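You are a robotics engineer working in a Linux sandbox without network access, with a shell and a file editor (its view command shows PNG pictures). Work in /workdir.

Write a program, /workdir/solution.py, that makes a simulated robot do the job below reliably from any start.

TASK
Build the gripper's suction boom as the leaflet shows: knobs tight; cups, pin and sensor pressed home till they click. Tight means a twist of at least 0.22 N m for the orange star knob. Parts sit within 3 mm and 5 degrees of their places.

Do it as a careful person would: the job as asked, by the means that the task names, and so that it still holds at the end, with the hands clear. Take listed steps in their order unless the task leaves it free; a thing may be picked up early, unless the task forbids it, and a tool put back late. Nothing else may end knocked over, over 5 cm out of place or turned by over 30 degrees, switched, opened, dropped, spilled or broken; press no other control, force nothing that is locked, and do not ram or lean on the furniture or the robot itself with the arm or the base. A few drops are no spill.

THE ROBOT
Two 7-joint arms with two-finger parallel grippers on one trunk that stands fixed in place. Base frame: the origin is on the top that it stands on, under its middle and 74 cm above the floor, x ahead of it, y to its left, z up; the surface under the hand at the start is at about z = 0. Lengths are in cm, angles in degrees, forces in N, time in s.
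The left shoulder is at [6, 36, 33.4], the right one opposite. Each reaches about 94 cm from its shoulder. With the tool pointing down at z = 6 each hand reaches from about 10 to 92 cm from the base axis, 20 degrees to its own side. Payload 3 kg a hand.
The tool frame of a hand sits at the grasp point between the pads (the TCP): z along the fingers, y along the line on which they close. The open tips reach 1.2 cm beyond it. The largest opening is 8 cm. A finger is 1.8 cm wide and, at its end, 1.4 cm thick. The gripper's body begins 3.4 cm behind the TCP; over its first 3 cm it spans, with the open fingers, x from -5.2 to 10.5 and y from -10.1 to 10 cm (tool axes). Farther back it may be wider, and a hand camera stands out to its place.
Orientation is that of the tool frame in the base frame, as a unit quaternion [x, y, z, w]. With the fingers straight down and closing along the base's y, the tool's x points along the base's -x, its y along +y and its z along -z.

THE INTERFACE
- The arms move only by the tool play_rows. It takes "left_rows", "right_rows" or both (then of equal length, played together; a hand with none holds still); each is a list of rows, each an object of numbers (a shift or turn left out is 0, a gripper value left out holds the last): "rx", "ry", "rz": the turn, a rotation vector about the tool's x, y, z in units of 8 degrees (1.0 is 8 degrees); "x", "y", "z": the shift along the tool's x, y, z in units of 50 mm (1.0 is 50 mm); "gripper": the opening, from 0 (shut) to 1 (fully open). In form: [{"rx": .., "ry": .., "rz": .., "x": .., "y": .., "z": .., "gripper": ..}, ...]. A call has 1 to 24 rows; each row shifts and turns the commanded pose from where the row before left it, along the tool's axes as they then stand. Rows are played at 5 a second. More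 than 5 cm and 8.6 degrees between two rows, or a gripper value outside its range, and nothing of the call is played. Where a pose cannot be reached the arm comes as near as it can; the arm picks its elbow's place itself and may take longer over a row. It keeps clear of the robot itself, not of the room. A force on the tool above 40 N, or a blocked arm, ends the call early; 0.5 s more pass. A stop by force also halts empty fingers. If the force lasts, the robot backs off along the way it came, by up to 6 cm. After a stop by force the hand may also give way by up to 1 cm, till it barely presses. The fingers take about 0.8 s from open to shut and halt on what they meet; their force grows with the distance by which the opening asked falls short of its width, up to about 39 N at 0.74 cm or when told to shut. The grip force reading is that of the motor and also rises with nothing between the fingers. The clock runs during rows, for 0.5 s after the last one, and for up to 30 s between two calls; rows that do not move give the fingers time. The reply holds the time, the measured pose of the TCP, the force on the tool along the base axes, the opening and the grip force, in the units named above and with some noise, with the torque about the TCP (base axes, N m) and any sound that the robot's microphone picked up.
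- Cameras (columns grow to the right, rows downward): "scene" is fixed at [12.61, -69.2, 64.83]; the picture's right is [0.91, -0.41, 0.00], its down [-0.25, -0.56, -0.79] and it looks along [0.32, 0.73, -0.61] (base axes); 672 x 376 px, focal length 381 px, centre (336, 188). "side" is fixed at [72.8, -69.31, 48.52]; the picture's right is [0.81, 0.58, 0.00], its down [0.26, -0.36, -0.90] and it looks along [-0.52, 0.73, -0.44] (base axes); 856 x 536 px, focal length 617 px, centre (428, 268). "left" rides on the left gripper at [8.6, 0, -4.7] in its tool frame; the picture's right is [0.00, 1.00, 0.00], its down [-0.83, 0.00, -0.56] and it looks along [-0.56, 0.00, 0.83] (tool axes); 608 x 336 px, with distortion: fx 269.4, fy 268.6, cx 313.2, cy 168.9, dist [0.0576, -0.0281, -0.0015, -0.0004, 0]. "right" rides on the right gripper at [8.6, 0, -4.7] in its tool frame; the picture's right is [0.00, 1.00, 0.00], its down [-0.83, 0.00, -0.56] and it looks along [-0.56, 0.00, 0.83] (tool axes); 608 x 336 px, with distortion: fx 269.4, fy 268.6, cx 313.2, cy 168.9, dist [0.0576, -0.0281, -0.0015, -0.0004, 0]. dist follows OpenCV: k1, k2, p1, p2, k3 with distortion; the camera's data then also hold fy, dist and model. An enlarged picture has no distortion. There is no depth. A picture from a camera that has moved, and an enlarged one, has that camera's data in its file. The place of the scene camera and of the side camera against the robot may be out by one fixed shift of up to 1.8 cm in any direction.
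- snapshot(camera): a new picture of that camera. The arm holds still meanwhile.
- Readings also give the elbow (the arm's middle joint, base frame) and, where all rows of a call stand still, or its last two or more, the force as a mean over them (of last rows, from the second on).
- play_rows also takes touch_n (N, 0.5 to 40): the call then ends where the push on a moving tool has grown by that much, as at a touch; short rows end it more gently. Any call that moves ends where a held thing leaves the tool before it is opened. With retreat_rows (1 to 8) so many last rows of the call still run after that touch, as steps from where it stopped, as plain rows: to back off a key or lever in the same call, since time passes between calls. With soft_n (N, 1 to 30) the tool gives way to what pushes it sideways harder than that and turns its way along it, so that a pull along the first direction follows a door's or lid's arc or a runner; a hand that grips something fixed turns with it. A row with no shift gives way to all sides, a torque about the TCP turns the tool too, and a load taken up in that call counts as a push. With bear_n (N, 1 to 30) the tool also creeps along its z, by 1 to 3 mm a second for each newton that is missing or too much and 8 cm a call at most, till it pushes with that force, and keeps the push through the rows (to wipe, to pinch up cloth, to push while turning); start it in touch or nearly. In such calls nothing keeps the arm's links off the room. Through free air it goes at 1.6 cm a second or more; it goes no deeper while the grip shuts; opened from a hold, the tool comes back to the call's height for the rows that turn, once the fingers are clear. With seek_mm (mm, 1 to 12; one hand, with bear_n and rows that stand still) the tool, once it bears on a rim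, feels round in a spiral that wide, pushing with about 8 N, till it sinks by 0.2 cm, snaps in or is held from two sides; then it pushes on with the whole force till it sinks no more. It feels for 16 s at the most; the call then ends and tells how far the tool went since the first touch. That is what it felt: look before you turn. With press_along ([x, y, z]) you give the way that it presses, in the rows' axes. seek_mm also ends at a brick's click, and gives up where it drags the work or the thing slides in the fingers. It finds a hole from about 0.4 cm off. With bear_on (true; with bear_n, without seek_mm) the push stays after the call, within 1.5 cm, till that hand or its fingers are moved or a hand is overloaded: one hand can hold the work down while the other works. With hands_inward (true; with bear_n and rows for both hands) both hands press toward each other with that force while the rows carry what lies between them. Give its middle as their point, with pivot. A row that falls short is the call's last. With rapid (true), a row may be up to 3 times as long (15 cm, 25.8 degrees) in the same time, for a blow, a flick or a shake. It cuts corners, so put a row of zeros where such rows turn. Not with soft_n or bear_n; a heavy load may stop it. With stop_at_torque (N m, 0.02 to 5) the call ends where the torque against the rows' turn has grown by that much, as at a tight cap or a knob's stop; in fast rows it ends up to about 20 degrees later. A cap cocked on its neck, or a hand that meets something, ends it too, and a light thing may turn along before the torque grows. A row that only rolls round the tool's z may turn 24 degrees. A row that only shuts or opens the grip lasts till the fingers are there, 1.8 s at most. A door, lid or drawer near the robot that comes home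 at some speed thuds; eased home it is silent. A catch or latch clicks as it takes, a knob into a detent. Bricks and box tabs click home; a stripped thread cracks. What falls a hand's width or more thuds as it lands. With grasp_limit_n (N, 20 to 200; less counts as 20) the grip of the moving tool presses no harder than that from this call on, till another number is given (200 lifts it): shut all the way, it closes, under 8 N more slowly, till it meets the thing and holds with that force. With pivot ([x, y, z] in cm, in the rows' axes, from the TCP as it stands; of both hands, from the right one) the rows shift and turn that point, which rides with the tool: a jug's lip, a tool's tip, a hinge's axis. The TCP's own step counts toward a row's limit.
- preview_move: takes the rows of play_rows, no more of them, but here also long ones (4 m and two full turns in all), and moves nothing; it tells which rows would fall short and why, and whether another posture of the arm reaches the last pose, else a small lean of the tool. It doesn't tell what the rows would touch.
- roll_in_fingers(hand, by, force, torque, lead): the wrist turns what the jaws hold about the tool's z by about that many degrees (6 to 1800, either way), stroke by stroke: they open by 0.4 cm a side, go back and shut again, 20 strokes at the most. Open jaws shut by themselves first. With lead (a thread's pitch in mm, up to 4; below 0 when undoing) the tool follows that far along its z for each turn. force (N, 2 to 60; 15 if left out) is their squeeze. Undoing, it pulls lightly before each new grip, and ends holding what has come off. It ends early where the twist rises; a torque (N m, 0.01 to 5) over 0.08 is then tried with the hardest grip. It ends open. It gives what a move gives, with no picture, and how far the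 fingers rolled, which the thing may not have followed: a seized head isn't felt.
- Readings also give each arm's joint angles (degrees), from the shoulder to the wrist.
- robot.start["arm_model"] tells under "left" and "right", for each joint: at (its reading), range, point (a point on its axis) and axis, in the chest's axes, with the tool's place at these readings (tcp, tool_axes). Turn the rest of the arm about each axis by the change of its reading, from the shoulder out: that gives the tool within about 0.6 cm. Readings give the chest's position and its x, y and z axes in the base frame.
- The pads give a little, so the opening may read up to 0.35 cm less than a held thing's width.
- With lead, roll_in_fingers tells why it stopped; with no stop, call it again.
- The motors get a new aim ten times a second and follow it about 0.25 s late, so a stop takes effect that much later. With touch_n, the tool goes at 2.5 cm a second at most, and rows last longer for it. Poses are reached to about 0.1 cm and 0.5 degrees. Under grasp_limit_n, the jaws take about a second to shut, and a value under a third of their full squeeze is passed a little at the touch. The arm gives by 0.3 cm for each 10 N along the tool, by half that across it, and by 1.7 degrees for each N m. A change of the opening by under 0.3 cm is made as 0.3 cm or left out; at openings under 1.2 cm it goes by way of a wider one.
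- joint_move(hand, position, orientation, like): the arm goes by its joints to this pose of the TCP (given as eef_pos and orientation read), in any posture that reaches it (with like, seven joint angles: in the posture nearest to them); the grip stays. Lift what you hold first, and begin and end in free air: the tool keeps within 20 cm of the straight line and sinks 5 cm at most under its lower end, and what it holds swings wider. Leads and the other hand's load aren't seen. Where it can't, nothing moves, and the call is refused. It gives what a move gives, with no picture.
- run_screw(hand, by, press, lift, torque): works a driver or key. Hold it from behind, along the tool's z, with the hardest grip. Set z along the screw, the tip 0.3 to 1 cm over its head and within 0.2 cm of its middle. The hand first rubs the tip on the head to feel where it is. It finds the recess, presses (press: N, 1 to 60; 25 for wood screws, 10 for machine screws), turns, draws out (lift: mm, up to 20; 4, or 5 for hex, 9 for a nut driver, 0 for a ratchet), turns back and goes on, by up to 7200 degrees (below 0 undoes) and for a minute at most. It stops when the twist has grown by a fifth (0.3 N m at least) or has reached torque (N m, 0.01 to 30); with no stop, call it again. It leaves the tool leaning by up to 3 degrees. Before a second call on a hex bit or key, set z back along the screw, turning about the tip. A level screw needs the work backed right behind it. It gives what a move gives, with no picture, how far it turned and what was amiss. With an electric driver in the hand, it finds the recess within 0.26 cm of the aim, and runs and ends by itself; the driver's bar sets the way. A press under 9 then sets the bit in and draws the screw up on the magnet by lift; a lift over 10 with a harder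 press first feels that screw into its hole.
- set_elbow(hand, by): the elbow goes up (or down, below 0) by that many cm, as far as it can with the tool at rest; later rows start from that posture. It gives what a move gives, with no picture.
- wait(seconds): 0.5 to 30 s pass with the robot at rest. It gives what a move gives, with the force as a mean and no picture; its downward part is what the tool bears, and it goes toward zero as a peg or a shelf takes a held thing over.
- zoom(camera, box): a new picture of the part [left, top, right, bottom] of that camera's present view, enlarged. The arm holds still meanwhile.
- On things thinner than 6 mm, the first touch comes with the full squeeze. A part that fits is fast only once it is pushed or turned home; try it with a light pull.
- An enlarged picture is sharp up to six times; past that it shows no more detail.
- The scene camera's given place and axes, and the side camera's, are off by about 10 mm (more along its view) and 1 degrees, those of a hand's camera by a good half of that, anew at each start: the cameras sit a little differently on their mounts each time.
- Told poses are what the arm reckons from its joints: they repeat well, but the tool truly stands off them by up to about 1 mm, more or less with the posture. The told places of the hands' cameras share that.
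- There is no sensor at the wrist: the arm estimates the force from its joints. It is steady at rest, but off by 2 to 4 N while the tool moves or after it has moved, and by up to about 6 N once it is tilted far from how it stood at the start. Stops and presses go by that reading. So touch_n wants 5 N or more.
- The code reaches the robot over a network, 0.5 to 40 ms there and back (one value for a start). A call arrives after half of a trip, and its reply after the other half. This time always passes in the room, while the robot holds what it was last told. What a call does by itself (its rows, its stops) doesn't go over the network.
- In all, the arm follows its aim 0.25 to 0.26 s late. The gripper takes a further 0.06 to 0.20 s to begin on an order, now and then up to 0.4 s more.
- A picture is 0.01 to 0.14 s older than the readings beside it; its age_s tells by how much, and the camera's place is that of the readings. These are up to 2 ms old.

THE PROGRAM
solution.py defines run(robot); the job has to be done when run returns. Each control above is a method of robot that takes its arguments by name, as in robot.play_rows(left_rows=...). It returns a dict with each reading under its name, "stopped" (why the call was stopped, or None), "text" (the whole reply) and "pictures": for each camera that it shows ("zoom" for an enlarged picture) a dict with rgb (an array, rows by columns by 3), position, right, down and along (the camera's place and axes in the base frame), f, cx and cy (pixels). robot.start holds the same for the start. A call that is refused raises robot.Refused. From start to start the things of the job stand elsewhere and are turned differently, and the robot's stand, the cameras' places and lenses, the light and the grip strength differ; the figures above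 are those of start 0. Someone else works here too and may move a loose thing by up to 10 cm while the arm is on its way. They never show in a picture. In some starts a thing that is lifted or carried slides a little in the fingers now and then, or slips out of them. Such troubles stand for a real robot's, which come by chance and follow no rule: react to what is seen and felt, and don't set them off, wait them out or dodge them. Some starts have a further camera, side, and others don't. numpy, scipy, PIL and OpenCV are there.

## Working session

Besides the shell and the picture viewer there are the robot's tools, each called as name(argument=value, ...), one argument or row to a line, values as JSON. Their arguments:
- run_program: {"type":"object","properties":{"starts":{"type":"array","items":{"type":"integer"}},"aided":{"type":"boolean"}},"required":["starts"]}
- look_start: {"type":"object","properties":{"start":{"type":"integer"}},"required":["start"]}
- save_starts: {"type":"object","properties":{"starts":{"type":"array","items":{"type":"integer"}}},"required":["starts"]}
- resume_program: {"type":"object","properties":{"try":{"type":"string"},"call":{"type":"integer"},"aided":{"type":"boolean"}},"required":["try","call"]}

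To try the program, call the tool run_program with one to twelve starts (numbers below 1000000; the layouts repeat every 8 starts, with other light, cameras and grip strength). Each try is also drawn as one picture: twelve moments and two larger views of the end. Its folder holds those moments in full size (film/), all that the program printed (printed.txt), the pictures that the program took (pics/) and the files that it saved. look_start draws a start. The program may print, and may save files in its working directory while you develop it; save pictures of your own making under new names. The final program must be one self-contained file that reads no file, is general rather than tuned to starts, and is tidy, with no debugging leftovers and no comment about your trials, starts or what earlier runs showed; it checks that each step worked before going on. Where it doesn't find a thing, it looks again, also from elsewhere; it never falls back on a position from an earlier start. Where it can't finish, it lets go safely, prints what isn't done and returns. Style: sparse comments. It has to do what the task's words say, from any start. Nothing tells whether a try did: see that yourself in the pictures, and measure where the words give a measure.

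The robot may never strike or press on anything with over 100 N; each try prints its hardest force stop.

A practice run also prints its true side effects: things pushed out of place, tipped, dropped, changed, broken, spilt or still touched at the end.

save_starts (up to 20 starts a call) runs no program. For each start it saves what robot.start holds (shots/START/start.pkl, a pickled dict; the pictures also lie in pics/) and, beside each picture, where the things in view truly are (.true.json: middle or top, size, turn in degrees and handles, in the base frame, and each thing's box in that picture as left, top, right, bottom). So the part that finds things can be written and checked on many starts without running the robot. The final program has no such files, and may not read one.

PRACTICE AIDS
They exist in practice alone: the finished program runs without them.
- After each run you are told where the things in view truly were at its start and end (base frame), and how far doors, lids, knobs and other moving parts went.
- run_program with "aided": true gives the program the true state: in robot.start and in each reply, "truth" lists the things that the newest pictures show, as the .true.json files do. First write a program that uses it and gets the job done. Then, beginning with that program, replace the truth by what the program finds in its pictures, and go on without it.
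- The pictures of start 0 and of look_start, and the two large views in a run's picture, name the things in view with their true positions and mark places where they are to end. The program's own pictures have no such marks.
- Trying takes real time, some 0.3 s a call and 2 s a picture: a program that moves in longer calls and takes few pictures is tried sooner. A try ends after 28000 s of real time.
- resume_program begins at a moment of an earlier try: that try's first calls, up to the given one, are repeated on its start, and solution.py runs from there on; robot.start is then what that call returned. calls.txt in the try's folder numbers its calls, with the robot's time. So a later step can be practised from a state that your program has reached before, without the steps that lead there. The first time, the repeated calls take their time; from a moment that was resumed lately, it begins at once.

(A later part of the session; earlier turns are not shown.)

run_program(
  starts=[130,131,132,133,134,135,136,137,138,139,140,141],
  aided=false,
)

```text
start 130: the program ran to its end; ended at 1850 s after 1127 calls; force stops 0; side effects: none; picture: runs/066_start130/film.png
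truly, at the start (base frame, cm): black cup arm middle [29.2, 33.1, 3.7], turned -96.0 degrees; yellow stem spring middle [50.0, 24.2, 1.7], turned -117.0 degrees; black cup arm middle [24.5, 40.8, 3.7], turned -93.0 degrees; yellow stem spring middle [48.3, 33.0, 1.7], turned -63.0 degrees; black cup arm middle [34.3, 49.0, 3.7], turned -103.0 degrees; yellow stem spring middle [47.5, 42.1, 1.7], turned -62.0 degrees; red locator block middle [28.7, -28.5, 1.5], turned -85.0 degrees; blue bellows cup middle [43.0, -19.0, 2.9], turned -90.0 degrees; blue bellows cup middle [43.0, -27.0, 2.9], turned -90.0 degrees; blue bellows cup middle [43.0, -35.0, 2.9], turned -90.0 degrees; tall locating pin middle [26.0, -37.0, 5.6], turned -90.0 degrees; orange-tipped sensor middle [32.0, -37.0, 4.6], turned -90.0 degrees; orange star knob middle [36.7, 9.4, 1.2], turned -123.0 degrees; orange star knob middle [44.0, 12.4, 1.2], turned -106.0 degrees; orange star knob middle [38.8, 0.6, 1.2], turned -110.0 degrees; orange star knob middle [36.6, -7.3, 1.2], turned -126.0 degrees
truly, at the end (base frame, cm): black cup arm middle [27.7, -2.5, 8.9], turned 90.0 degrees; yellow stem spring middle [35.1, -13.6, 9.9], turned 138.0 degrees; black cup arm middle [32.3, -13.5, 8.9], turned -91.0 degrees; yellow stem spring middle [35.0, 19.5, 9.9], turned -63.0 degrees; black cup arm middle [32.3, 19.5, 8.9], turned -90.0 degrees; yellow stem spring middle [25.0, -2.5, 9.9], turned -166.0 degrees; red locator block middle [30.0, 8.5, 6.7], turned -90.0 degrees; blue bellows cup middle [35.0, -13.6, 13.7], turned -30.0 degrees; blue bellows cup middle [25.0, -2.5, 13.7], turned -75.0 degrees; blue bellows cup middle [35.0, 19.5, 13.7], turned -30.0 degrees; tall locating pin middle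 [25.0, 8.5, 12.2], turned -75.0 degrees; orange-tipped sensor middle [35.0, 8.5, 11.2], turned 16.0 degrees; orange star knob middle [30.0, -2.5, 9.4], turned 90.0 degrees; orange star knob middle [30.0, 8.5, 9.4], turned -34.0 degrees; orange star knob middle [30.0, -13.5, 9.4], turned -157.0 degrees; orange star knob middle [30.0, 19.5, 9.4], turned -153.0 degrees
The boom is built.

start 131: the program ran to its end; ended at 2091 s after 1285 calls; force stops 1, the hardest at 40 N; side effects: none; picture: runs/066_start131/film.png
truly, at the start (base frame, cm): black cup arm middle [30.4, 40.5, 3.7], turned -93.0 degrees; yellow stem spring middle [46.1, 37.7, 1.7], turned -50.0 degrees; black cup arm middle [25.5, 50.2, 3.7], turned -94.0 degrees; yellow stem spring middle [34.1, 46.9, 1.7], turned -63.0 degrees; black cup arm middle [31.4, 58.1, 3.7], turned -64.0 degrees; yellow stem spring middle [40.6, 54.6, 1.7], turned -107.0 degrees; red locator block middle [15.3, -15.1, 1.5], turned -105.0 degrees; blue bellows cup middle [43.0, -9.0, 2.9], turned -90.0 degrees; blue bellows cup middle [43.0, -17.0, 2.9], turned -90.0 degrees; blue bellows cup middle [43.0, -25.0, 2.9], turned -90.0 degrees; tall locating pin middle [26.0, -27.0, 5.6], turned -90.0 degrees; orange-tipped sensor middle [32.0, -27.0, 4.6], turned -90.0 degrees; orange star knob middle [35.3, 24.3, 1.2], turned -90.0 degrees; orange star knob middle [42.5, 26.4, 1.2], turned -52.0 degrees; orange star knob middle [45.8, 20.2, 1.2], turned -69.0 degrees; orange star knob middle [46.4, 10.3, 1.2], turned -108.0 degrees
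truly, at the end (base frame, cm): black cup arm middle [32.3, -3.5, 8.9], turned -90.0 degrees; yellow stem spring middle [25.0, 7.5, 9.9], turned -156.0 degrees; black cup arm middle [27.7, 7.5, 8.9], turned 90.0 degrees; yellow stem spring middle [35.0, -3.5, 9.9], turned 146.0 degrees; black cup arm middle [32.3, 29.5, 8.9], turned -90.0 degrees; yellow stem spring middle [35.1, 29.5, 9.9], turned -138.0 degrees; red locator block middle [30.0, 18.6, 6.7], turned -90.0 degrees; blue bellows cup middle [35.0, -3.5, 13.7], turned -135.0 degrees; blue bellows cup middle [25.0, 7.5, 13.7], turned -105.0 degrees; blue bellows cup middle [35.0, 29.5, 13.7], turned -74.0 degrees; tall locating pin middle [25.0, 18.6, 12.2], turned -120.0 degrees; orange-tipped sensor middle [35.0, 18.6, 11.2], turned -15.0 degrees; orange star knob middle [30.0, 18.5, 9.4], turned -132.0 degrees; orange star knob middle [30.0, 7.5, 9.4], turned -99.0 degrees; orange star knob middle [30.0, -3.5, 9.4], turned 99.0 degrees; orange star knob middle [30.0, 29.5, 9.4], turned 92.0 degrees
The boom is built.

start 132: the program ran to its end; ended at 1878 s after 1166 calls; force stops 0; side effects: none; picture: runs/066_start132/film.png
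truly, at the start (base frame, cm): black cup arm middle [25.9, 38.2, 3.7], turned -96.0 degrees; yellow stem spring middle [42.8, 29.1, 1.7], turned -74.0 degrees; black cup arm middle [29.2, 44.0, 3.7], turned -90.0 degrees; yellow stem spring middle [35.6, 35.2, 1.7], turned -80.0 degrees; black cup arm middle [19.2, 49.9, 3.7], turned -97.0 degrees; yellow stem spring middle [40.9, 38.5, 1.7], turned -127.0 degrees; red locator block middle [26.1, -22.2, 1.5], turned -111.0 degrees; blue bellows cup middle [43.0, -14.0, 2.9], turned -90.0 degrees; blue bellows cup middle [43.0, -22.0, 2.9], turned -90.0 degrees; blue bellows cup middle [43.0, -30.0, 2.9], turned -90.0 degrees; tall locating pin middle [26.0, -32.0, 5.6], turned -90.0 degrees; orange-tipped sensor middle [32.0, -32.0, 4.6], turned -90.0 degrees; orange star knob middle [38.1, 16.6, 1.2], turned -110.0 degrees; orange star knob middle [38.8, 5.2, 1.2], turned -73.0 degrees; orange star knob middle [41.2, 22.8, 1.2], turned -118.0 degrees; orange star knob middle [33.9, -1.9, 1.2], turned -117.0 degrees
truly, at the end (base frame, cm): black cup arm middle [27.7, 2.4, 8.9], turned 90.0 degrees; yellow stem spring middle [25.0, 2.4, 9.9], turned 165.0 degrees; black cup arm middle [32.3, 24.5, 8.9], turned -90.0 degrees; yellow stem spring middle [35.0, -8.5, 9.9], turned -109.0 degrees; black cup arm middle [32.3, -8.5, 8.9], turned -90.0 degrees; yellow stem spring middle [34.9, 24.6, 9.9], turned -142.0 degrees; red locator block middle [30.0, 13.5, 6.7], turned -90.0 degrees; blue bellows cup middle [35.0, -8.5, 13.7], turned -135.0 degrees; blue bellows cup middle [25.0, 2.4, 13.7], turned -75.0 degrees; blue bellows cup middle [35.0, 24.5, 13.7], turned -45.0 degrees; tall locating pin middle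 [25.0, 13.6, 12.3], turned -106.0 degrees; orange-tipped sensor middle [35.0, 13.5, 11.2], turned -1.0 degrees; orange star knob middle [30.0, 24.5, 9.4], turned 86.0 degrees; orange star knob middle [30.0, -8.5, 9.4], turned -152.0 degrees; orange star knob middle [30.0, 13.5, 9.4], turned -32.0 degrees; orange star knob middle [30.0, 2.5, 9.4], turned -33.0 degrees
The boom is built.

start 133: the program ran to its end; ended at 2068 s after 1271 calls; force stops 0; side effects: none; picture: runs/066_start133/film.png
truly, at the start (base frame, cm): black cup arm middle [17.7, 21.8, 3.7], turned -59.0 degrees; yellow stem spring middle [39.2, 21.0, 1.7], turned -70.0 degrees; black cup arm middle [30.6, 22.5, 3.7], turned -90.0 degrees; yellow stem spring middle [45.6, 18.6, 1.7], turned -88.0 degrees; black cup arm middle [35.7, 40.3, 3.7], turned -96.0 degrees; yellow stem spring middle [32.1, 34.8, 1.7], turned -59.0 degrees; red locator block middle [28.1, -38.5, 1.5], turned -96.0 degrees; blue bellows cup middle [43.0, -29.0, 2.9], turned -90.0 degrees; blue bellows cup middle [43.0, -37.0, 2.9], turned -90.0 degrees; blue bellows cup middle [43.0, -45.0, 2.9], turned -90.0 degrees; tall locating pin middle [26.0, -47.0, 5.6], turned -90.0 degrees; orange-tipped sensor middle [32.0, -47.0, 4.6], turned -90.0 degrees; orange star knob middle [41.5, 12.4, 1.2], turned -113.0 degrees; orange star knob middle [37.1, -4.5, 1.2], turned -93.0 degrees; orange star knob middle [43.2, 2.2, 1.2], turned -56.0 degrees; orange star knob middle [43.5, -9.5, 1.2], turned -110.0 degrees
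truly, at the end (base frame, cm): black cup arm middle [32.3, -23.5, 8.9], turned -90.0 degrees; yellow stem spring middle [35.0, 9.5, 9.9], turned -24.0 degrees; black cup arm middle [27.7, -12.5, 8.9], turned 90.0 degrees; yellow stem spring middle [25.0, -12.4, 9.9], turned 180.0 degrees; black cup arm middle [32.3, 9.5, 8.9], turned -90.0 degrees; yellow stem spring middle [35.0, -23.5, 9.9], turned 153.0 degrees; red locator block middle [30.0, -1.5, 6.7], turned -90.0 degrees; blue bellows cup middle [35.0, -23.5, 13.7], turned -76.0 degrees; blue bellows cup middle [25.0, -12.5, 13.7], turned -45.0 degrees; blue bellows cup middle [35.0, 9.5, 13.7], turned -30.0 degrees; tall locating pin middle [25.1, -1.5, 12.2], turned 15.0 degrees; orange-tipped sensor middle [35.0, -1.5, 11.2], turned 14.0 degrees; orange star knob middle [30.0, -12.5, 9.4], turned 46.0 degrees; orange star knob middle [30.0, -1.5, 9.4], turned -19.0 degrees; orange star knob middle [30.0, -23.5, 9.4], turned 85.0 degrees; orange star knob middle [30.0, 9.5, 9.4], turned -153.0 degrees
The boom is built.

start 134: the program ran to its end; ended at 1991 s after 1245 calls; force stops 0; side effects: none; picture: runs/066_start134/film.png
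truly, at the start (base frame, cm): black cup arm middle [17.4, 19.3, 3.7], turned -123.0 degrees; yellow stem spring middle [43.0, 18.6, 1.7], turned -92.0 degrees; black cup arm middle [30.5, 23.6, 3.7], turned -68.0 degrees; yellow stem spring middle [46.7, 27.1, 1.7], turned -101.0 degrees; black cup arm middle [31.8, 34.4, 3.7], turned -79.0 degrees; yellow stem spring middle [51.8, 28.9, 1.7], turned -115.0 degrees; red locator block middle [32.3, -33.4, 1.5], turned -88.0 degrees; blue bellows cup middle [43.0, -29.0, 2.9], turned -90.0 degrees; blue bellows cup middle [43.0, -37.0, 2.9], turned -90.0 degrees; blue bellows cup middle [43.0, -45.0, 2.9], turned -90.0 degrees; tall locating pin middle [26.0, -47.0, 5.6], turned -90.0 degrees; orange-tipped sensor middle [32.0, -47.0, 4.6], turned -90.0 degrees; orange star knob middle [34.1, -3.4, 1.2], turned -84.0 degrees; orange star knob middle [42.3, 6.7, 1.2], turned -87.0 degrees; orange star knob middle [39.9, -6.1, 1.2], turned -92.0 degrees; orange star knob middle [45.7, -5.9, 1.2], turned -115.0 degrees
truly, at the end (base frame, cm): black cup arm middle [32.3, -23.5, 8.9], turned -90.0 degrees; yellow stem spring middle [35.0, -23.6, 9.9], turned -125.0 degrees; black cup arm middle [32.3, 9.5, 8.9], turned -90.0 degrees; yellow stem spring middle [25.0, -12.4, 9.9], turned -177.0 degrees; black cup arm middle [27.7, -12.4, 8.9], turned 90.0 degrees; yellow stem spring middle [35.0, 9.5, 9.9], turned -129.0 degrees; red locator block middle [30.0, -1.4, 6.7], turned -90.0 degrees; blue bellows cup middle [35.0, -23.6, 13.7], turned -76.0 degrees; blue bellows cup middle [25.0, -12.4, 13.7], turned -45.0 degrees; blue bellows cup middle [35.0, 9.5, 13.7], turned -30.0 degrees; tall locating pin middle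 [25.0, -1.4, 12.2], turned 14.0 degrees; orange-tipped sensor middle [35.0, -1.5, 11.2], turned 13.0 degrees; orange star knob middle [30.0, 9.5, 9.4], turned 30.0 degrees; orange star knob middle [30.0, -12.5, 9.4], turned -151.0 degrees; orange star knob middle [30.0, -23.5, 9.4], turned -87.0 degrees; orange star knob middle [30.0, -1.5, 9.4], turned -136.0 degrees
The boom is built.

start 135: the program ran to its end; ended at 2516 s after 1664 calls; force stops 0; side effects: none; picture: runs/066_start135/film.png
truly, at the start (base frame, cm): black cup arm middle [21.7, 30.0, 3.7], turned -91.0 degrees; yellow stem spring middle [38.8, 27.3, 1.7], turned -87.0 degrees; black cup arm middle [25.1, 39.1, 3.7], turned -93.0 degrees; yellow stem spring middle [49.7, 36.0, 1.7], turned -117.0 degrees; black cup arm middle [31.6, 46.8, 3.7], turned -64.0 degrees; yellow stem spring middle [47.1, 30.5, 1.7], turned -76.0 degrees; red locator block middle [28.5, -27.2, 1.5], turned -68.0 degrees; blue bellows cup middle [43.0, -19.0, 2.9], turned -90.0 degrees; blue bellows cup middle [43.0, -27.0, 2.9], turned -90.0 degrees; blue bellows cup middle [43.0, -35.0, 2.9], turned -90.0 degrees; tall locating pin middle [26.0, -37.0, 5.6], turned -90.0 degrees; orange-tipped sensor middle [32.0, -37.0, 4.6], turned -90.0 degrees; orange star knob middle [42.2, 22.7, 1.2], turned -82.0 degrees; orange star knob middle [33.6, 14.2, 1.2], turned -71.0 degrees; orange star knob middle [36.4, 7.8, 1.2], turned -97.0 degrees; orange star knob middle [36.8, -7.4, 1.2], turned -116.0 degrees
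truly, at the end (base frame, cm): black cup arm middle [32.3, -13.4, 8.9], turned -90.0 degrees; yellow stem spring middle [35.0, -13.5, 9.9], turned -28.0 degrees; black cup arm middle [27.7, -2.6, 8.9], turned 90.0 degrees; yellow stem spring middle [35.1, 19.5, 9.9], turned -117.0 degrees; black cup arm middle [32.3, 19.5, 8.9], turned -90.0 degrees; yellow stem spring middle [25.0, -2.6, 9.9], turned 136.0 degrees; red locator block middle [30.0, 8.5, 6.7], turned -90.0 degrees; blue bellows cup middle [35.0, -13.5, 13.7], turned -135.0 degrees; blue bellows cup middle [25.0, -2.6, 13.7], turned -75.0 degrees; blue bellows cup middle [35.0, 19.5, 13.7], turned -30.0 degrees; tall locating pin middle [25.0, 8.5, 12.2], turned -75.0 degrees; orange-tipped sensor middle [35.0, 8.5, 11.2], turned 16.0 degrees; orange star knob middle [30.0, -13.5, 9.4], turned 101.0 degrees; orange star knob middle [30.0, -2.5, 9.4], turned 145.0 degrees; orange star knob middle [30.0, 19.5, 9.4], turned 147.0 degrees; orange star knob middle [30.0, 8.5, 9.4], turned -33.0 degrees
The boom is built.

start 136: the program ran to its end; ended at 1896 s after 1135 calls; force stops 0; side effects: none; picture: runs/066_start136/film.png
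truly, at the start (base frame, cm): black cup arm middle [29.5, 30.5, 3.7], turned -88.0 degrees; yellow stem spring middle [41.3, 29.7, 1.7], turned -90.0 degrees; black cup arm middle [29.9, 38.3, 3.7], turned -87.0 degrees; yellow stem spring middle [40.6, 36.3, 1.7], turned -73.0 degrees; black cup arm middle [40.3, 50.4, 3.7], turned -60.0 degrees; yellow stem spring middle [44.6, 39.7, 1.7], turned -78.0 degrees; red locator block middle [26.0, -28.3, 1.5], turned -91.0 degrees; blue bellows cup middle [43.0, -19.0, 2.9], turned -90.0 degrees; blue bellows cup middle [43.0, -27.0, 2.9], turned -90.0 degrees; blue bellows cup middle [43.0, -35.0, 2.9], turned -90.0 degrees; tall locating pin middle [26.0, -37.0, 5.6], turned -90.0 degrees; orange-tipped sensor middle [32.0, -37.0, 4.6], turned -90.0 degrees; orange star knob middle [45.7, 20.9, 1.2], turned -68.0 degrees; orange star knob middle [38.1, -1.1, 1.2], turned -70.0 degrees; orange star knob middle [38.9, 16.4, 1.2], turned -90.0 degrees; orange star knob middle [47.0, 9.4, 1.2], turned -112.0 degrees
truly, at the end (base frame, cm): black cup arm middle [32.3, -13.5, 8.9], turned -90.0 degrees; yellow stem spring middle [35.1, -13.6, 9.9], turned -120.0 degrees; black cup arm middle [27.7, -2.5, 8.9], turned 90.0 degrees; yellow stem spring middle [25.1, -2.6, 9.9], turned -162.0 degrees; black cup arm middle [32.3, 19.5, 8.9], turned -90.0 degrees; yellow stem spring middle [35.0, 19.5, 9.9], turned -108.0 degrees; red locator block middle [30.0, 8.5, 6.7], turned -90.0 degrees; blue bellows cup middle [35.0, -13.5, 13.7], turned -28.0 degrees; blue bellows cup middle [25.0, -2.5, 13.7], turned -75.0 degrees; blue bellows cup middle [35.0, 19.5, 13.7], turned -30.0 degrees; tall locating pin middle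 [24.9, 8.5, 12.2], turned -76.0 degrees; orange-tipped sensor middle [35.0, 8.4, 11.2], turned 16.0 degrees; orange star knob middle [30.0, -2.5, 9.4], turned -158.0 degrees; orange star knob middle [30.0, 19.5, 9.4], turned -98.0 degrees; orange star knob middle [30.0, 8.5, 9.4], turned -157.0 degrees; orange star knob middle [30.0, -13.5, 9.4], turned 72.0 degrees
The boom is built.

start 137: the program ran to its end; ended at 5202 s after 3649 calls; force stops 0; side effects: none; picture: runs/066_start137/film.png
truly, at the start (base frame, cm): black cup arm middle [26.8, 48.5, 3.7], turned -79.0 degrees; yellow stem spring middle [35.2, 40.4, 1.7], turned -66.0 degrees; black cup arm middle [12.0, 51.4, 3.7], turned -98.0 degrees; yellow stem spring middle [35.3, 46.1, 1.7], turned -71.0 degrees; black cup arm middle [20.0, 60.2, 3.7], turned -61.0 degrees; yellow stem spring middle [35.6, 60.6, 1.7], turned -94.0 degrees; red locator block middle [24.0, -10.5, 1.5], turned -114.0 degrees; blue bellows cup middle [38.0, -4.0, 2.9], turned -90.0 degrees; blue bellows cup middle [38.0, -12.0, 2.9], turned -90.0 degrees; blue bellows cup middle [38.0, -20.0, 2.9], turned -90.0 degrees; tall locating pin middle [21.0, -22.0, 5.6], turned -90.0 degrees; orange-tipped sensor middle [27.0, -22.0, 4.6], turned -90.0 degrees; orange star knob middle [39.1, 33.3, 1.2], turned -100.0 degrees; orange star knob middle [29.1, 15.1, 1.2], turned -127.0 degrees; orange star knob middle [32.4, 31.9, 1.2], turned -70.0 degrees; orange star knob middle [32.4, 5.7, 1.2], turned -121.0 degrees
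truly, at the end (base frame, cm): black cup arm middle [22.7, 12.4, 8.9], turned 89.0 degrees; yellow stem spring middle [30.1, 1.6, 9.9], turned 160.0 degrees; black cup arm middle [27.3, 1.6, 8.9], turned -90.0 degrees; yellow stem spring middle [20.0, 12.4, 9.9], turned -101.0 degrees; black cup arm middle [27.3, 34.5, 8.9], turned -90.0 degrees; yellow stem spring middle [30.0, 34.5, 9.9], turned -125.0 degrees; red locator block middle [25.0, 23.6, 6.7], turned -91.0 degrees; blue bellows cup middle [30.0, 1.6, 13.7], turned -120.0 degrees; blue bellows cup middle [20.0, 12.5, 13.7], turned -60.0 degrees; blue bellows cup middle [30.0, 34.5, 13.7], turned -41.0 degrees; tall locating pin middle [20.1, 23.6, 12.2], turned -166.0 degrees; orange-tipped sensor middle [30.0, 23.5, 11.2], turned 75.0 degrees; orange star knob middle [25.0, 1.5, 9.4], turned 38.0 degrees; orange star knob middle [25.0, 34.5, 9.4], turned 159.0 degrees; orange star knob middle [25.0, 12.5, 9.4], turned -38.0 degrees; orange star knob middle [25.0, 23.5, 9.4], turned 98.0 degrees
The boom is built.

start 138: the program ran to its end; ended at 1818 s after 1141 calls; force stops 0; side effects: none; picture: runs/066_start138/film.png
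truly, at the start (base frame, cm): black cup arm middle [29.2, 33.1, 3.7], turned -96.0 degrees; yellow stem spring middle [50.0, 24.2, 1.7], turned -117.0 degrees; black cup arm middle [24.5, 40.8, 3.7], turned -93.0 degrees; yellow stem spring middle [48.3, 33.0, 1.7], turned -63.0 degrees; black cup arm middle [34.3, 49.0, 3.7], turned -103.0 degrees; yellow stem spring middle [47.5, 42.1, 1.7], turned -62.0 degrees; red locator block middle [28.7, -28.5, 1.5], turned -85.0 degrees; blue bellows cup middle [43.0, -19.0, 2.9], turned -90.0 degrees; blue bellows cup middle [43.0, -27.0, 2.9], turned -90.0 degrees; blue bellows cup middle [43.0, -35.0, 2.9], turned -90.0 degrees; tall locating pin middle [26.0, -37.0, 5.6], turned -90.0 degrees; orange-tipped sensor middle [32.0, -37.0, 4.6], turned -90.0 degrees; orange star knob middle [36.7, 9.4, 1.2], turned -123.0 degrees; orange star knob middle [44.0, 12.4, 1.2], turned -106.0 degrees; orange star knob middle [38.8, 0.6, 1.2], turned -110.0 degrees; orange star knob middle [36.6, -7.3, 1.2], turned -126.0 degrees
truly, at the end (base frame, cm): black cup arm middle [27.7, -2.5, 8.9], turned 90.0 degrees; yellow stem spring middle [35.1, -13.6, 9.9], turned 138.0 degrees; black cup arm middle [32.3, -13.5, 8.9], turned -90.0 degrees; yellow stem spring middle [35.1, 19.4, 9.9], turned -63.0 degrees; black cup arm middle [32.3, 19.5, 8.9], turned -90.0 degrees; yellow stem spring middle [25.0, -2.5, 9.9], turned -167.0 degrees; red locator block middle [30.0, 8.4, 6.7], turned -90.0 degrees; blue bellows cup middle [35.0, -13.5, 13.7], turned -136.0 degrees; blue bellows cup middle [25.0, -2.5, 13.7], turned -75.0 degrees; blue bellows cup middle [35.0, 19.5, 13.7], turned -30.0 degrees; tall locating pin middle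 [25.0, 8.5, 12.2], turned -75.0 degrees; orange-tipped sensor middle [35.0, 8.4, 11.2], turned 16.0 degrees; orange star knob middle [30.0, -2.5, 9.4], turned 85.0 degrees; orange star knob middle [30.0, 8.5, 9.4], turned 26.0 degrees; orange star knob middle [30.0, -13.5, 9.4], turned -159.0 degrees; orange star knob middle [30.0, 19.5, 9.4], turned -155.0 degrees
The boom is built.

start 139: the program ran to its end; ended at 2058 s after 1258 calls; force stops 0; side effects: none; picture: runs/066_start139/film.png
truly, at the start (base frame, cm): black cup arm middle [30.3, 40.5, 3.7], turned -93.0 degrees; yellow stem spring middle [46.1, 37.7, 1.7], turned -50.0 degrees; black cup arm middle [25.5, 50.2, 3.7], turned -94.0 degrees; yellow stem spring middle [34.1, 46.9, 1.7], turned -63.0 degrees; black cup arm middle [31.4, 58.1, 3.7], turned -64.0 degrees; yellow stem spring middle [40.6, 54.6, 1.7], turned -107.0 degrees; red locator block middle [15.3, -15.1, 1.5], turned -105.0 degrees; blue bellows cup middle [43.0, -9.0, 2.9], turned -90.0 degrees; blue bellows cup middle [43.0, -17.0, 2.9], turned -90.0 degrees; blue bellows cup middle [43.0, -25.0, 2.9], turned -90.0 degrees; tall locating pin middle [26.0, -27.0, 5.6], turned -90.0 degrees; orange-tipped sensor middle [32.0, -27.0, 4.6], turned -90.0 degrees; orange star knob middle [35.3, 24.3, 1.2], turned -90.0 degrees; orange star knob middle [42.4, 26.4, 1.2], turned -52.0 degrees; orange star knob middle [45.8, 20.2, 1.2], turned -69.0 degrees; orange star knob middle [46.4, 10.3, 1.2], turned -108.0 degrees
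truly, at the end (base frame, cm): black cup arm middle [32.3, -3.4, 8.9], turned -90.0 degrees; yellow stem spring middle [25.1, 7.4, 9.9], turned -155.0 degrees; black cup arm middle [27.7, 7.5, 8.9], turned 90.0 degrees; yellow stem spring middle [35.0, -3.5, 9.9], turned 146.0 degrees; black cup arm middle [32.3, 29.6, 8.9], turned -90.0 degrees; yellow stem spring middle [35.1, 29.6, 9.9], turned -123.0 degrees; red locator block middle [30.0, 18.5, 6.7], turned -90.0 degrees; blue bellows cup middle [35.0, -3.4, 13.7], turned -135.0 degrees; blue bellows cup middle [25.0, 7.5, 13.7], turned -105.0 degrees; blue bellows cup middle [35.0, 29.6, 13.7], turned -74.0 degrees; tall locating pin middle [25.1, 18.5, 12.2], turned -120.0 degrees; orange-tipped sensor middle [35.0, 18.5, 11.2], turned -15.0 degrees; orange star knob middle [30.0, 18.5, 9.4], turned -141.0 degrees; orange star knob middle [30.0, -3.5, 9.4], turned -116.0 degrees; orange star knob middle [30.0, 7.5, 9.4], turned 93.0 degrees; orange star knob middle [30.0, 29.5, 9.4], turned -173.0 degrees
The boom is built.

start 140: the program ran to its end; ended at 1909 s after 1235 calls; force stops 0; side effects: none; picture: runs/066_start140/film.png
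truly, at the start (base frame, cm): black cup arm middle [25.9, 38.2, 3.7], turned -96.0 degrees; yellow stem spring middle [42.8, 29.1, 1.7], turned -74.0 degrees; black cup arm middle [29.2, 44.0, 3.7], turned -90.0 degrees; yellow stem spring middle [35.6, 35.2, 1.7], turned -80.0 degrees; black cup arm middle [19.2, 49.9, 3.7], turned -97.0 degrees; yellow stem spring middle [40.9, 38.5, 1.7], turned -127.0 degrees; red locator block middle [26.1, -22.2, 1.5], turned -111.0 degrees; blue bellows cup middle [43.0, -14.0, 2.9], turned -90.0 degrees; blue bellows cup middle [43.0, -22.0, 2.9], turned -90.0 degrees; blue bellows cup middle [43.0, -30.0, 2.9], turned -90.0 degrees; tall locating pin middle [26.0, -32.0, 5.6], turned -90.0 degrees; orange-tipped sensor middle [32.0, -32.0, 4.6], turned -90.0 degrees; orange star knob middle [38.1, 16.6, 1.2], turned -110.0 degrees; orange star knob middle [38.8, 5.2, 1.2], turned -73.0 degrees; orange star knob middle [41.2, 22.8, 1.2], turned -118.0 degrees; orange star knob middle [33.9, -1.9, 1.2], turned -117.0 degrees
truly, at the end (base frame, cm): black cup arm middle [27.7, 2.5, 8.9], turned 90.0 degrees; yellow stem spring middle [25.0, 2.6, 9.9], turned 165.0 degrees; black cup arm middle [32.3, 24.5, 8.9], turned -90.0 degrees; yellow stem spring middle [35.1, -8.5, 9.9], turned -110.0 degrees; black cup arm middle [32.3, -8.5, 8.9], turned -90.0 degrees; yellow stem spring middle [35.1, 24.6, 9.9], turned -142.0 degrees; red locator block middle [30.0, 13.5, 6.7], turned -90.0 degrees; blue bellows cup middle [35.0, -8.5, 13.7], turned -135.0 degrees; blue bellows cup middle [25.0, 2.5, 13.7], turned -75.0 degrees; blue bellows cup middle [35.0, 24.5, 13.7], turned -45.0 degrees; tall locating pin middle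 [25.0, 13.5, 12.2], turned -105.0 degrees; orange-tipped sensor middle [35.0, 13.5, 11.2], turned -15.0 degrees; orange star knob middle [30.0, 24.5, 9.4], turned -94.0 degrees; orange star knob middle [30.0, -8.5, 9.4], turned -147.0 degrees; orange star knob middle [30.0, 13.5, 9.4], turned -38.0 degrees; orange star knob middle [30.0, 2.5, 9.4], turned -35.0 degrees
The boom is built.

start 141: the program ran to its end; ended at 1964 s after 1205 calls; force stops 0; side effects: none; picture: runs/066_start141/film.png
truly, at the start (base frame, cm): black cup arm middle [17.7, 21.8, 3.7], turned -59.0 degrees; yellow stem spring middle [39.2, 21.0, 1.7], turned -70.0 degrees; black cup arm middle [30.6, 22.5, 3.7], turned -90.0 degrees; yellow stem spring middle [45.6, 18.6, 1.7], turned -88.0 degrees; black cup arm middle [35.7, 40.3, 3.7], turned -96.0 degrees; yellow stem spring middle [32.1, 34.8, 1.7], turned -59.0 degrees; red locator block middle [28.1, -38.5, 1.5], turned -96.0 degrees; blue bellows cup middle [43.0, -29.0, 2.9], turned -90.0 degrees; blue bellows cup middle [43.0, -37.0, 2.9], turned -90.0 degrees; blue bellows cup middle [43.0, -45.0, 2.9], turned -90.0 degrees; tall locating pin middle [26.0, -47.0, 5.6], turned -90.0 degrees; orange-tipped sensor middle [32.0, -47.0, 4.6], turned -90.0 degrees; orange star knob middle [41.5, 12.4, 1.2], turned -113.0 degrees; orange star knob middle [37.1, -4.5, 1.2], turned -93.0 degrees; orange star knob middle [43.2, 2.2, 1.2], turned -56.0 degrees; orange star knob middle [43.5, -9.4, 1.2], turned -110.0 degrees
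truly, at the end (base frame, cm): black cup arm middle [32.3, -23.5, 8.9], turned -90.0 degrees; yellow stem spring middle [35.0, 9.6, 9.9], turned -25.0 degrees; black cup arm middle [27.7, -12.5, 8.9], turned 90.0 degrees; yellow stem spring middle [25.0, -12.5, 9.9], turned 166.0 degrees; black cup arm middle [32.3, 9.5, 8.9], turned -90.0 degrees; yellow stem spring middle [35.1, -23.5, 9.9], turned 153.0 degrees; red locator block middle [30.0, -1.5, 6.7], turned -90.0 degrees; blue bellows cup middle [35.0, -23.5, 13.7], turned -75.0 degrees; blue bellows cup middle [25.0, -12.5, 13.7], turned -45.0 degrees; blue bellows cup middle [35.0, 9.5, 13.7], turned -30.0 degrees; tall locating pin middle [25.0, -1.4, 12.3], turned 15.0 degrees; orange-tipped sensor middle [35.0, -1.5, 11.2], turned 14.0 degrees; orange star knob middle [30.0, -23.5, 9.4], turned -136.0 degrees; orange star knob middle [30.0, -1.5, 9.4], turned -21.0 degrees; orange star knob middle [30.0, -12.5, 9.4], turned -96.0 degrees; orange star knob middle [30.0, 9.5, 9.4], turned -156.0 degrees
The boom is built.
```

```bash
cd /workdir && cmp solution.py dev/release_ctx18.py && echo same && ls runs/066_start137 && head -5 runs/066_start137/calls.txt | cut -c1-300 && for s in $(seq 130 141); do echo "$s: $(cat runs/066_start$s/printed.txt | tr '\n' ' ')"; done
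```

```text
same
calls.txt
film
film.png
pics
printed.txt
solution.py
1 0.3 s preview_move
2 5.3 s play_rows
3 5.3 s preview_move
4 7.9 s play_rows
5 7.9 s zoom
130: The boom is built. 
131: The boom is built. 
132: The boom is built. 
133: The boom is built. 
134: The boom is built. 
135: The boom is built. 
136: The boom is built. 
137: The boom is built. 
138: The boom is built. 
139: The boom is built. 
140: The boom is built. 
141: The boom is built. 
```

View /workdir/runs/066_start137/film.png

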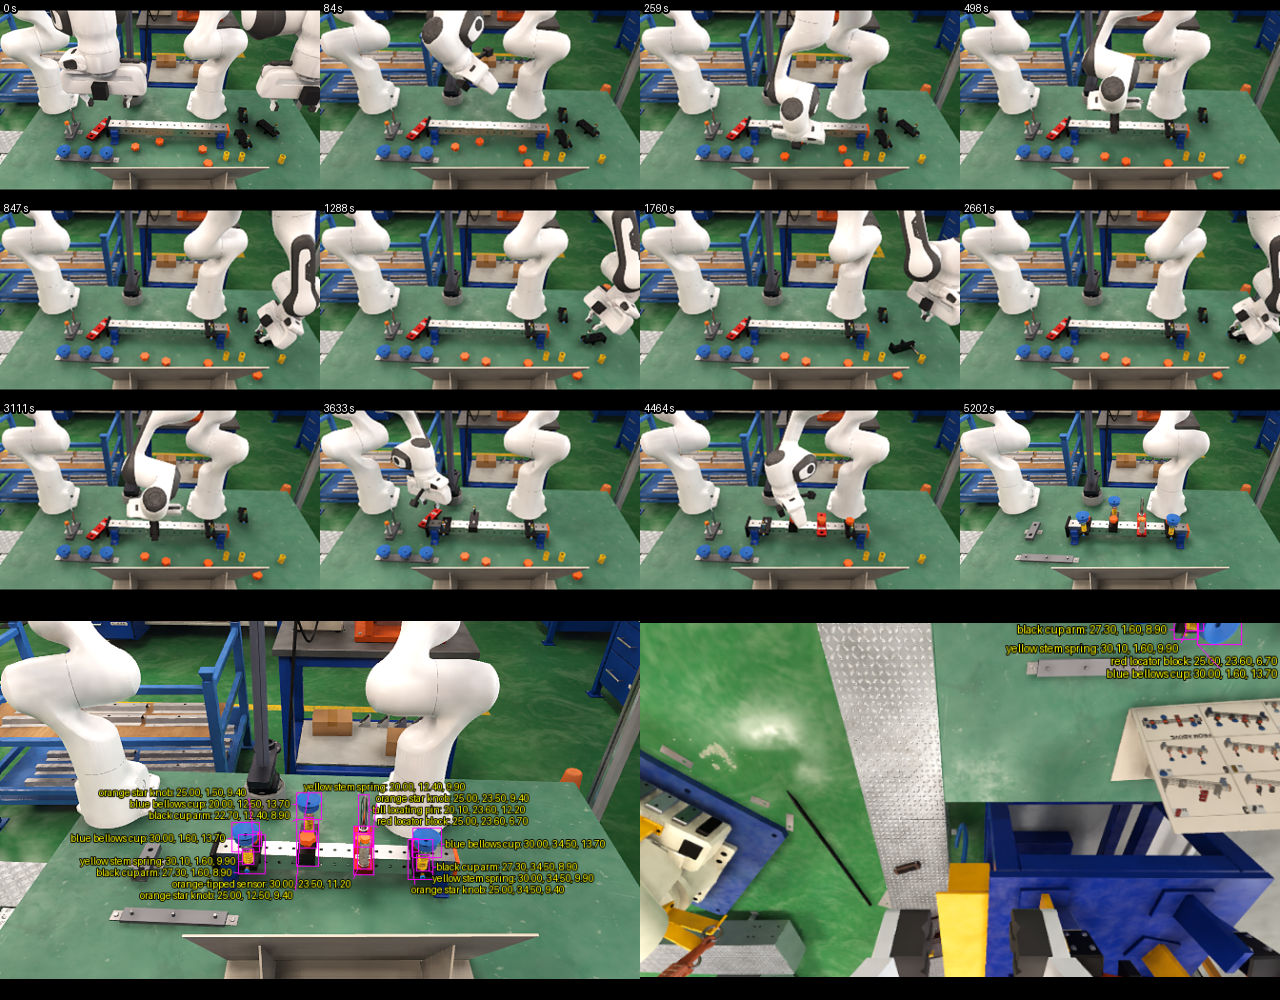

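```bash
cd /workdir && for s in $(seq 130 141); do echo "== $s: $(cut -d' ' -f4- runs/066_start$s/calls.txt | sed 's/[0-9.]\+/N/g' | cut -c1-110 | sort | uniq -c | sort -rn | awk '{$1=$1};1' | tr '\n' ';')"; done; cmp runs/066_start141/solution.py solution.py && echo "solution.py is the tested file"
```

```text
== 130: 792 play_rows;149 zoom;145 preview_move;41 joint_move;
== 131: 867 play_rows;174 zoom;173 preview_move;71 joint_move;
== 132: 805 play_rows;179 preview_move;155 zoom;27 joint_move;
== 133: 835 play_rows;187 preview_move;168 zoom;81 joint_move;
== 134: 818 play_rows;195 preview_move;166 zoom;66 joint_move;
== 135: 965 play_rows;336 preview_move;235 zoom;128 joint_move;
== 136: 796 play_rows;155 zoom;150 preview_move;34 joint_move;
== 137: 2034 play_rows;673 preview_move;516 zoom;426 joint_move;
== 138: 782 play_rows;189 preview_move;149 zoom;21 joint_move;
== 139: 873 play_rows;169 zoom;166 preview_move;50 joint_move;
== 140: 803 play_rows;223 preview_move;154 zoom;55 joint_move;
== 141: 797 play_rows;178 preview_move;156 zoom;74 joint_move;
solution.py is the tested file
```

View /workdir/runs/066_start135/film.png

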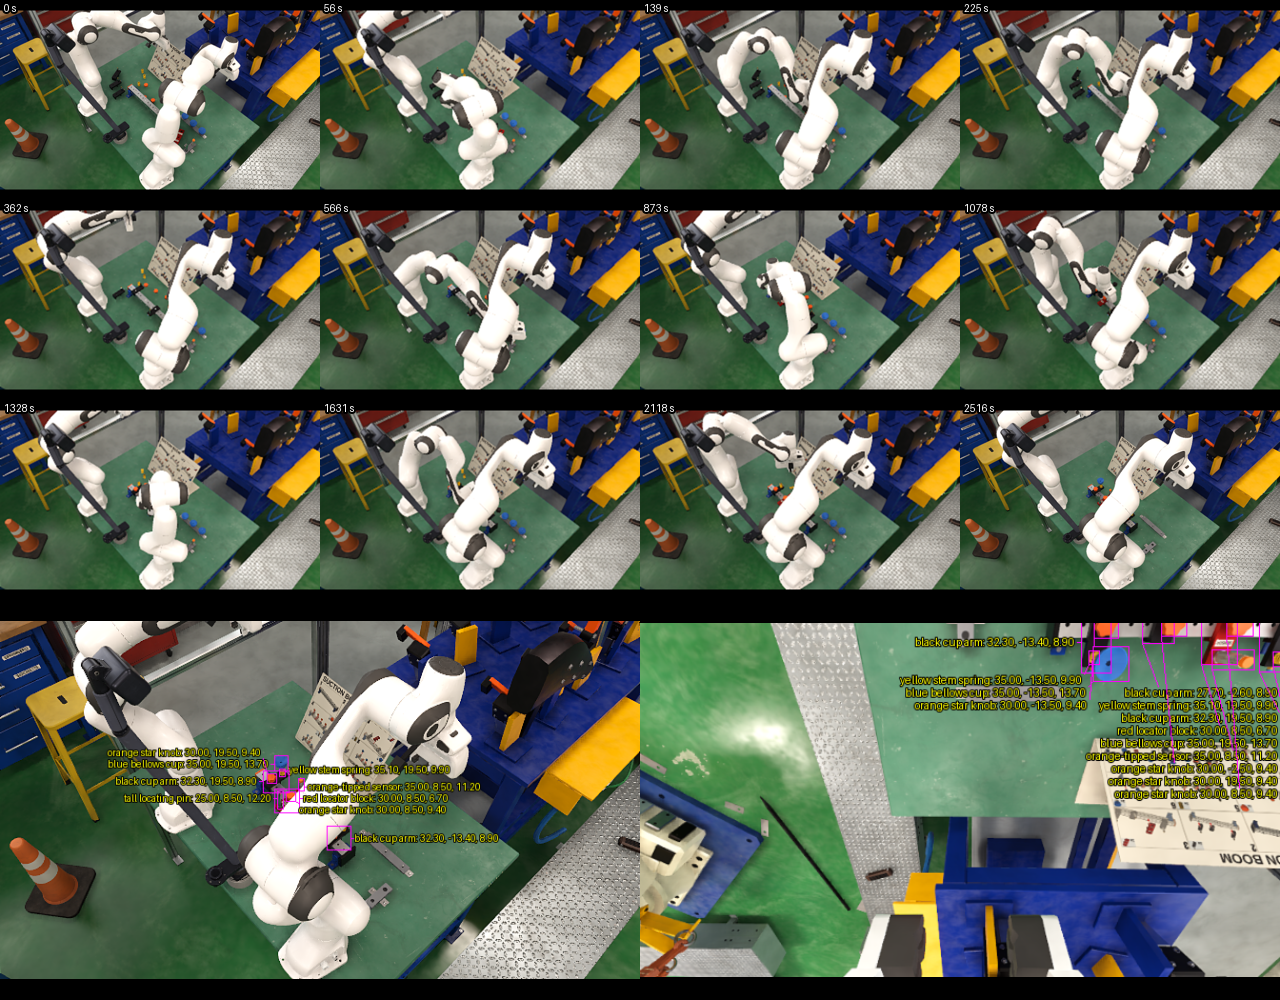

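View /workdir/runs/066_start131/film.png

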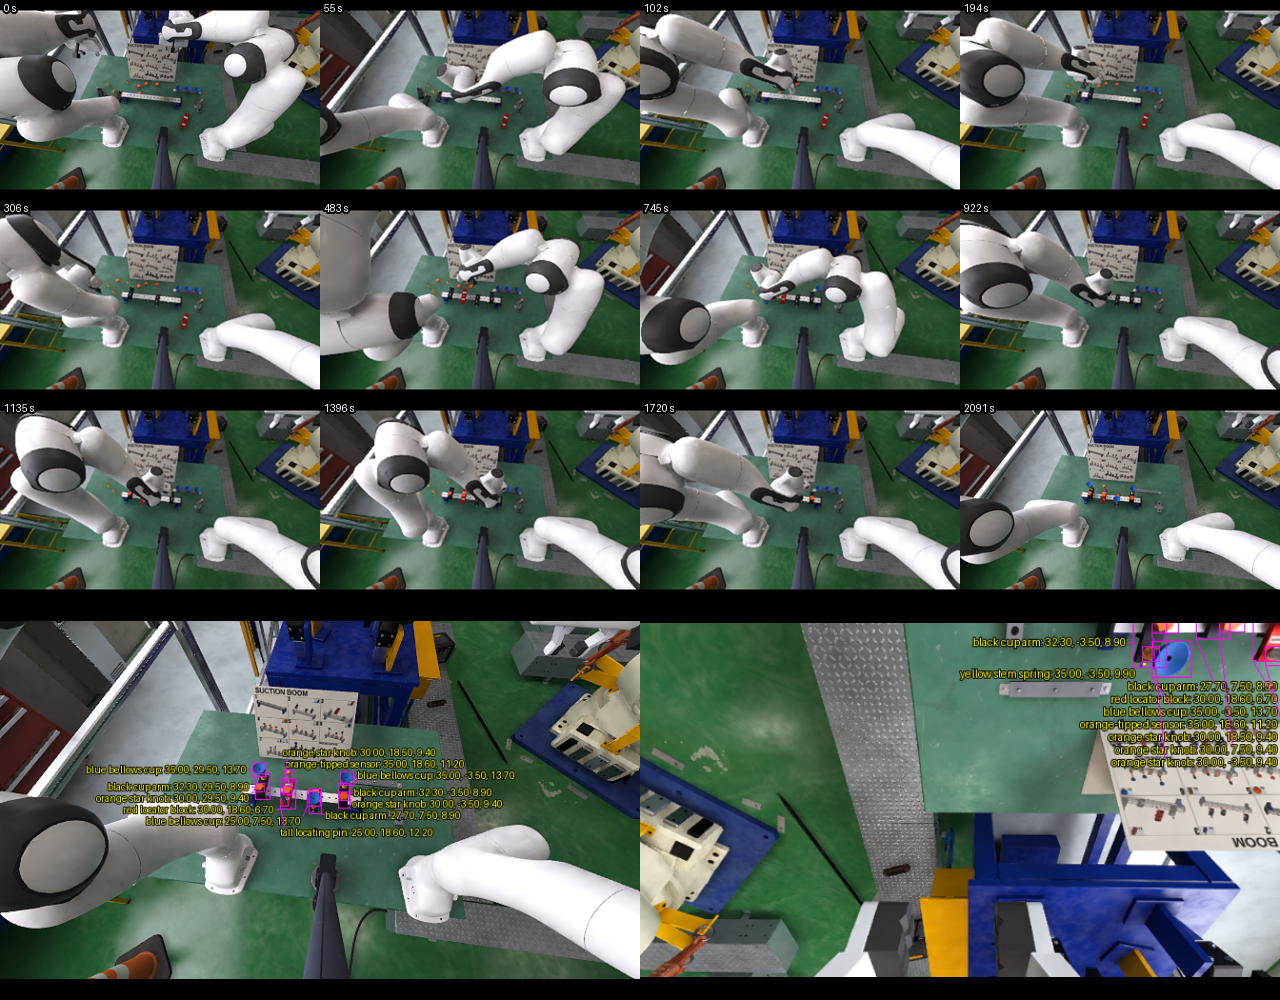

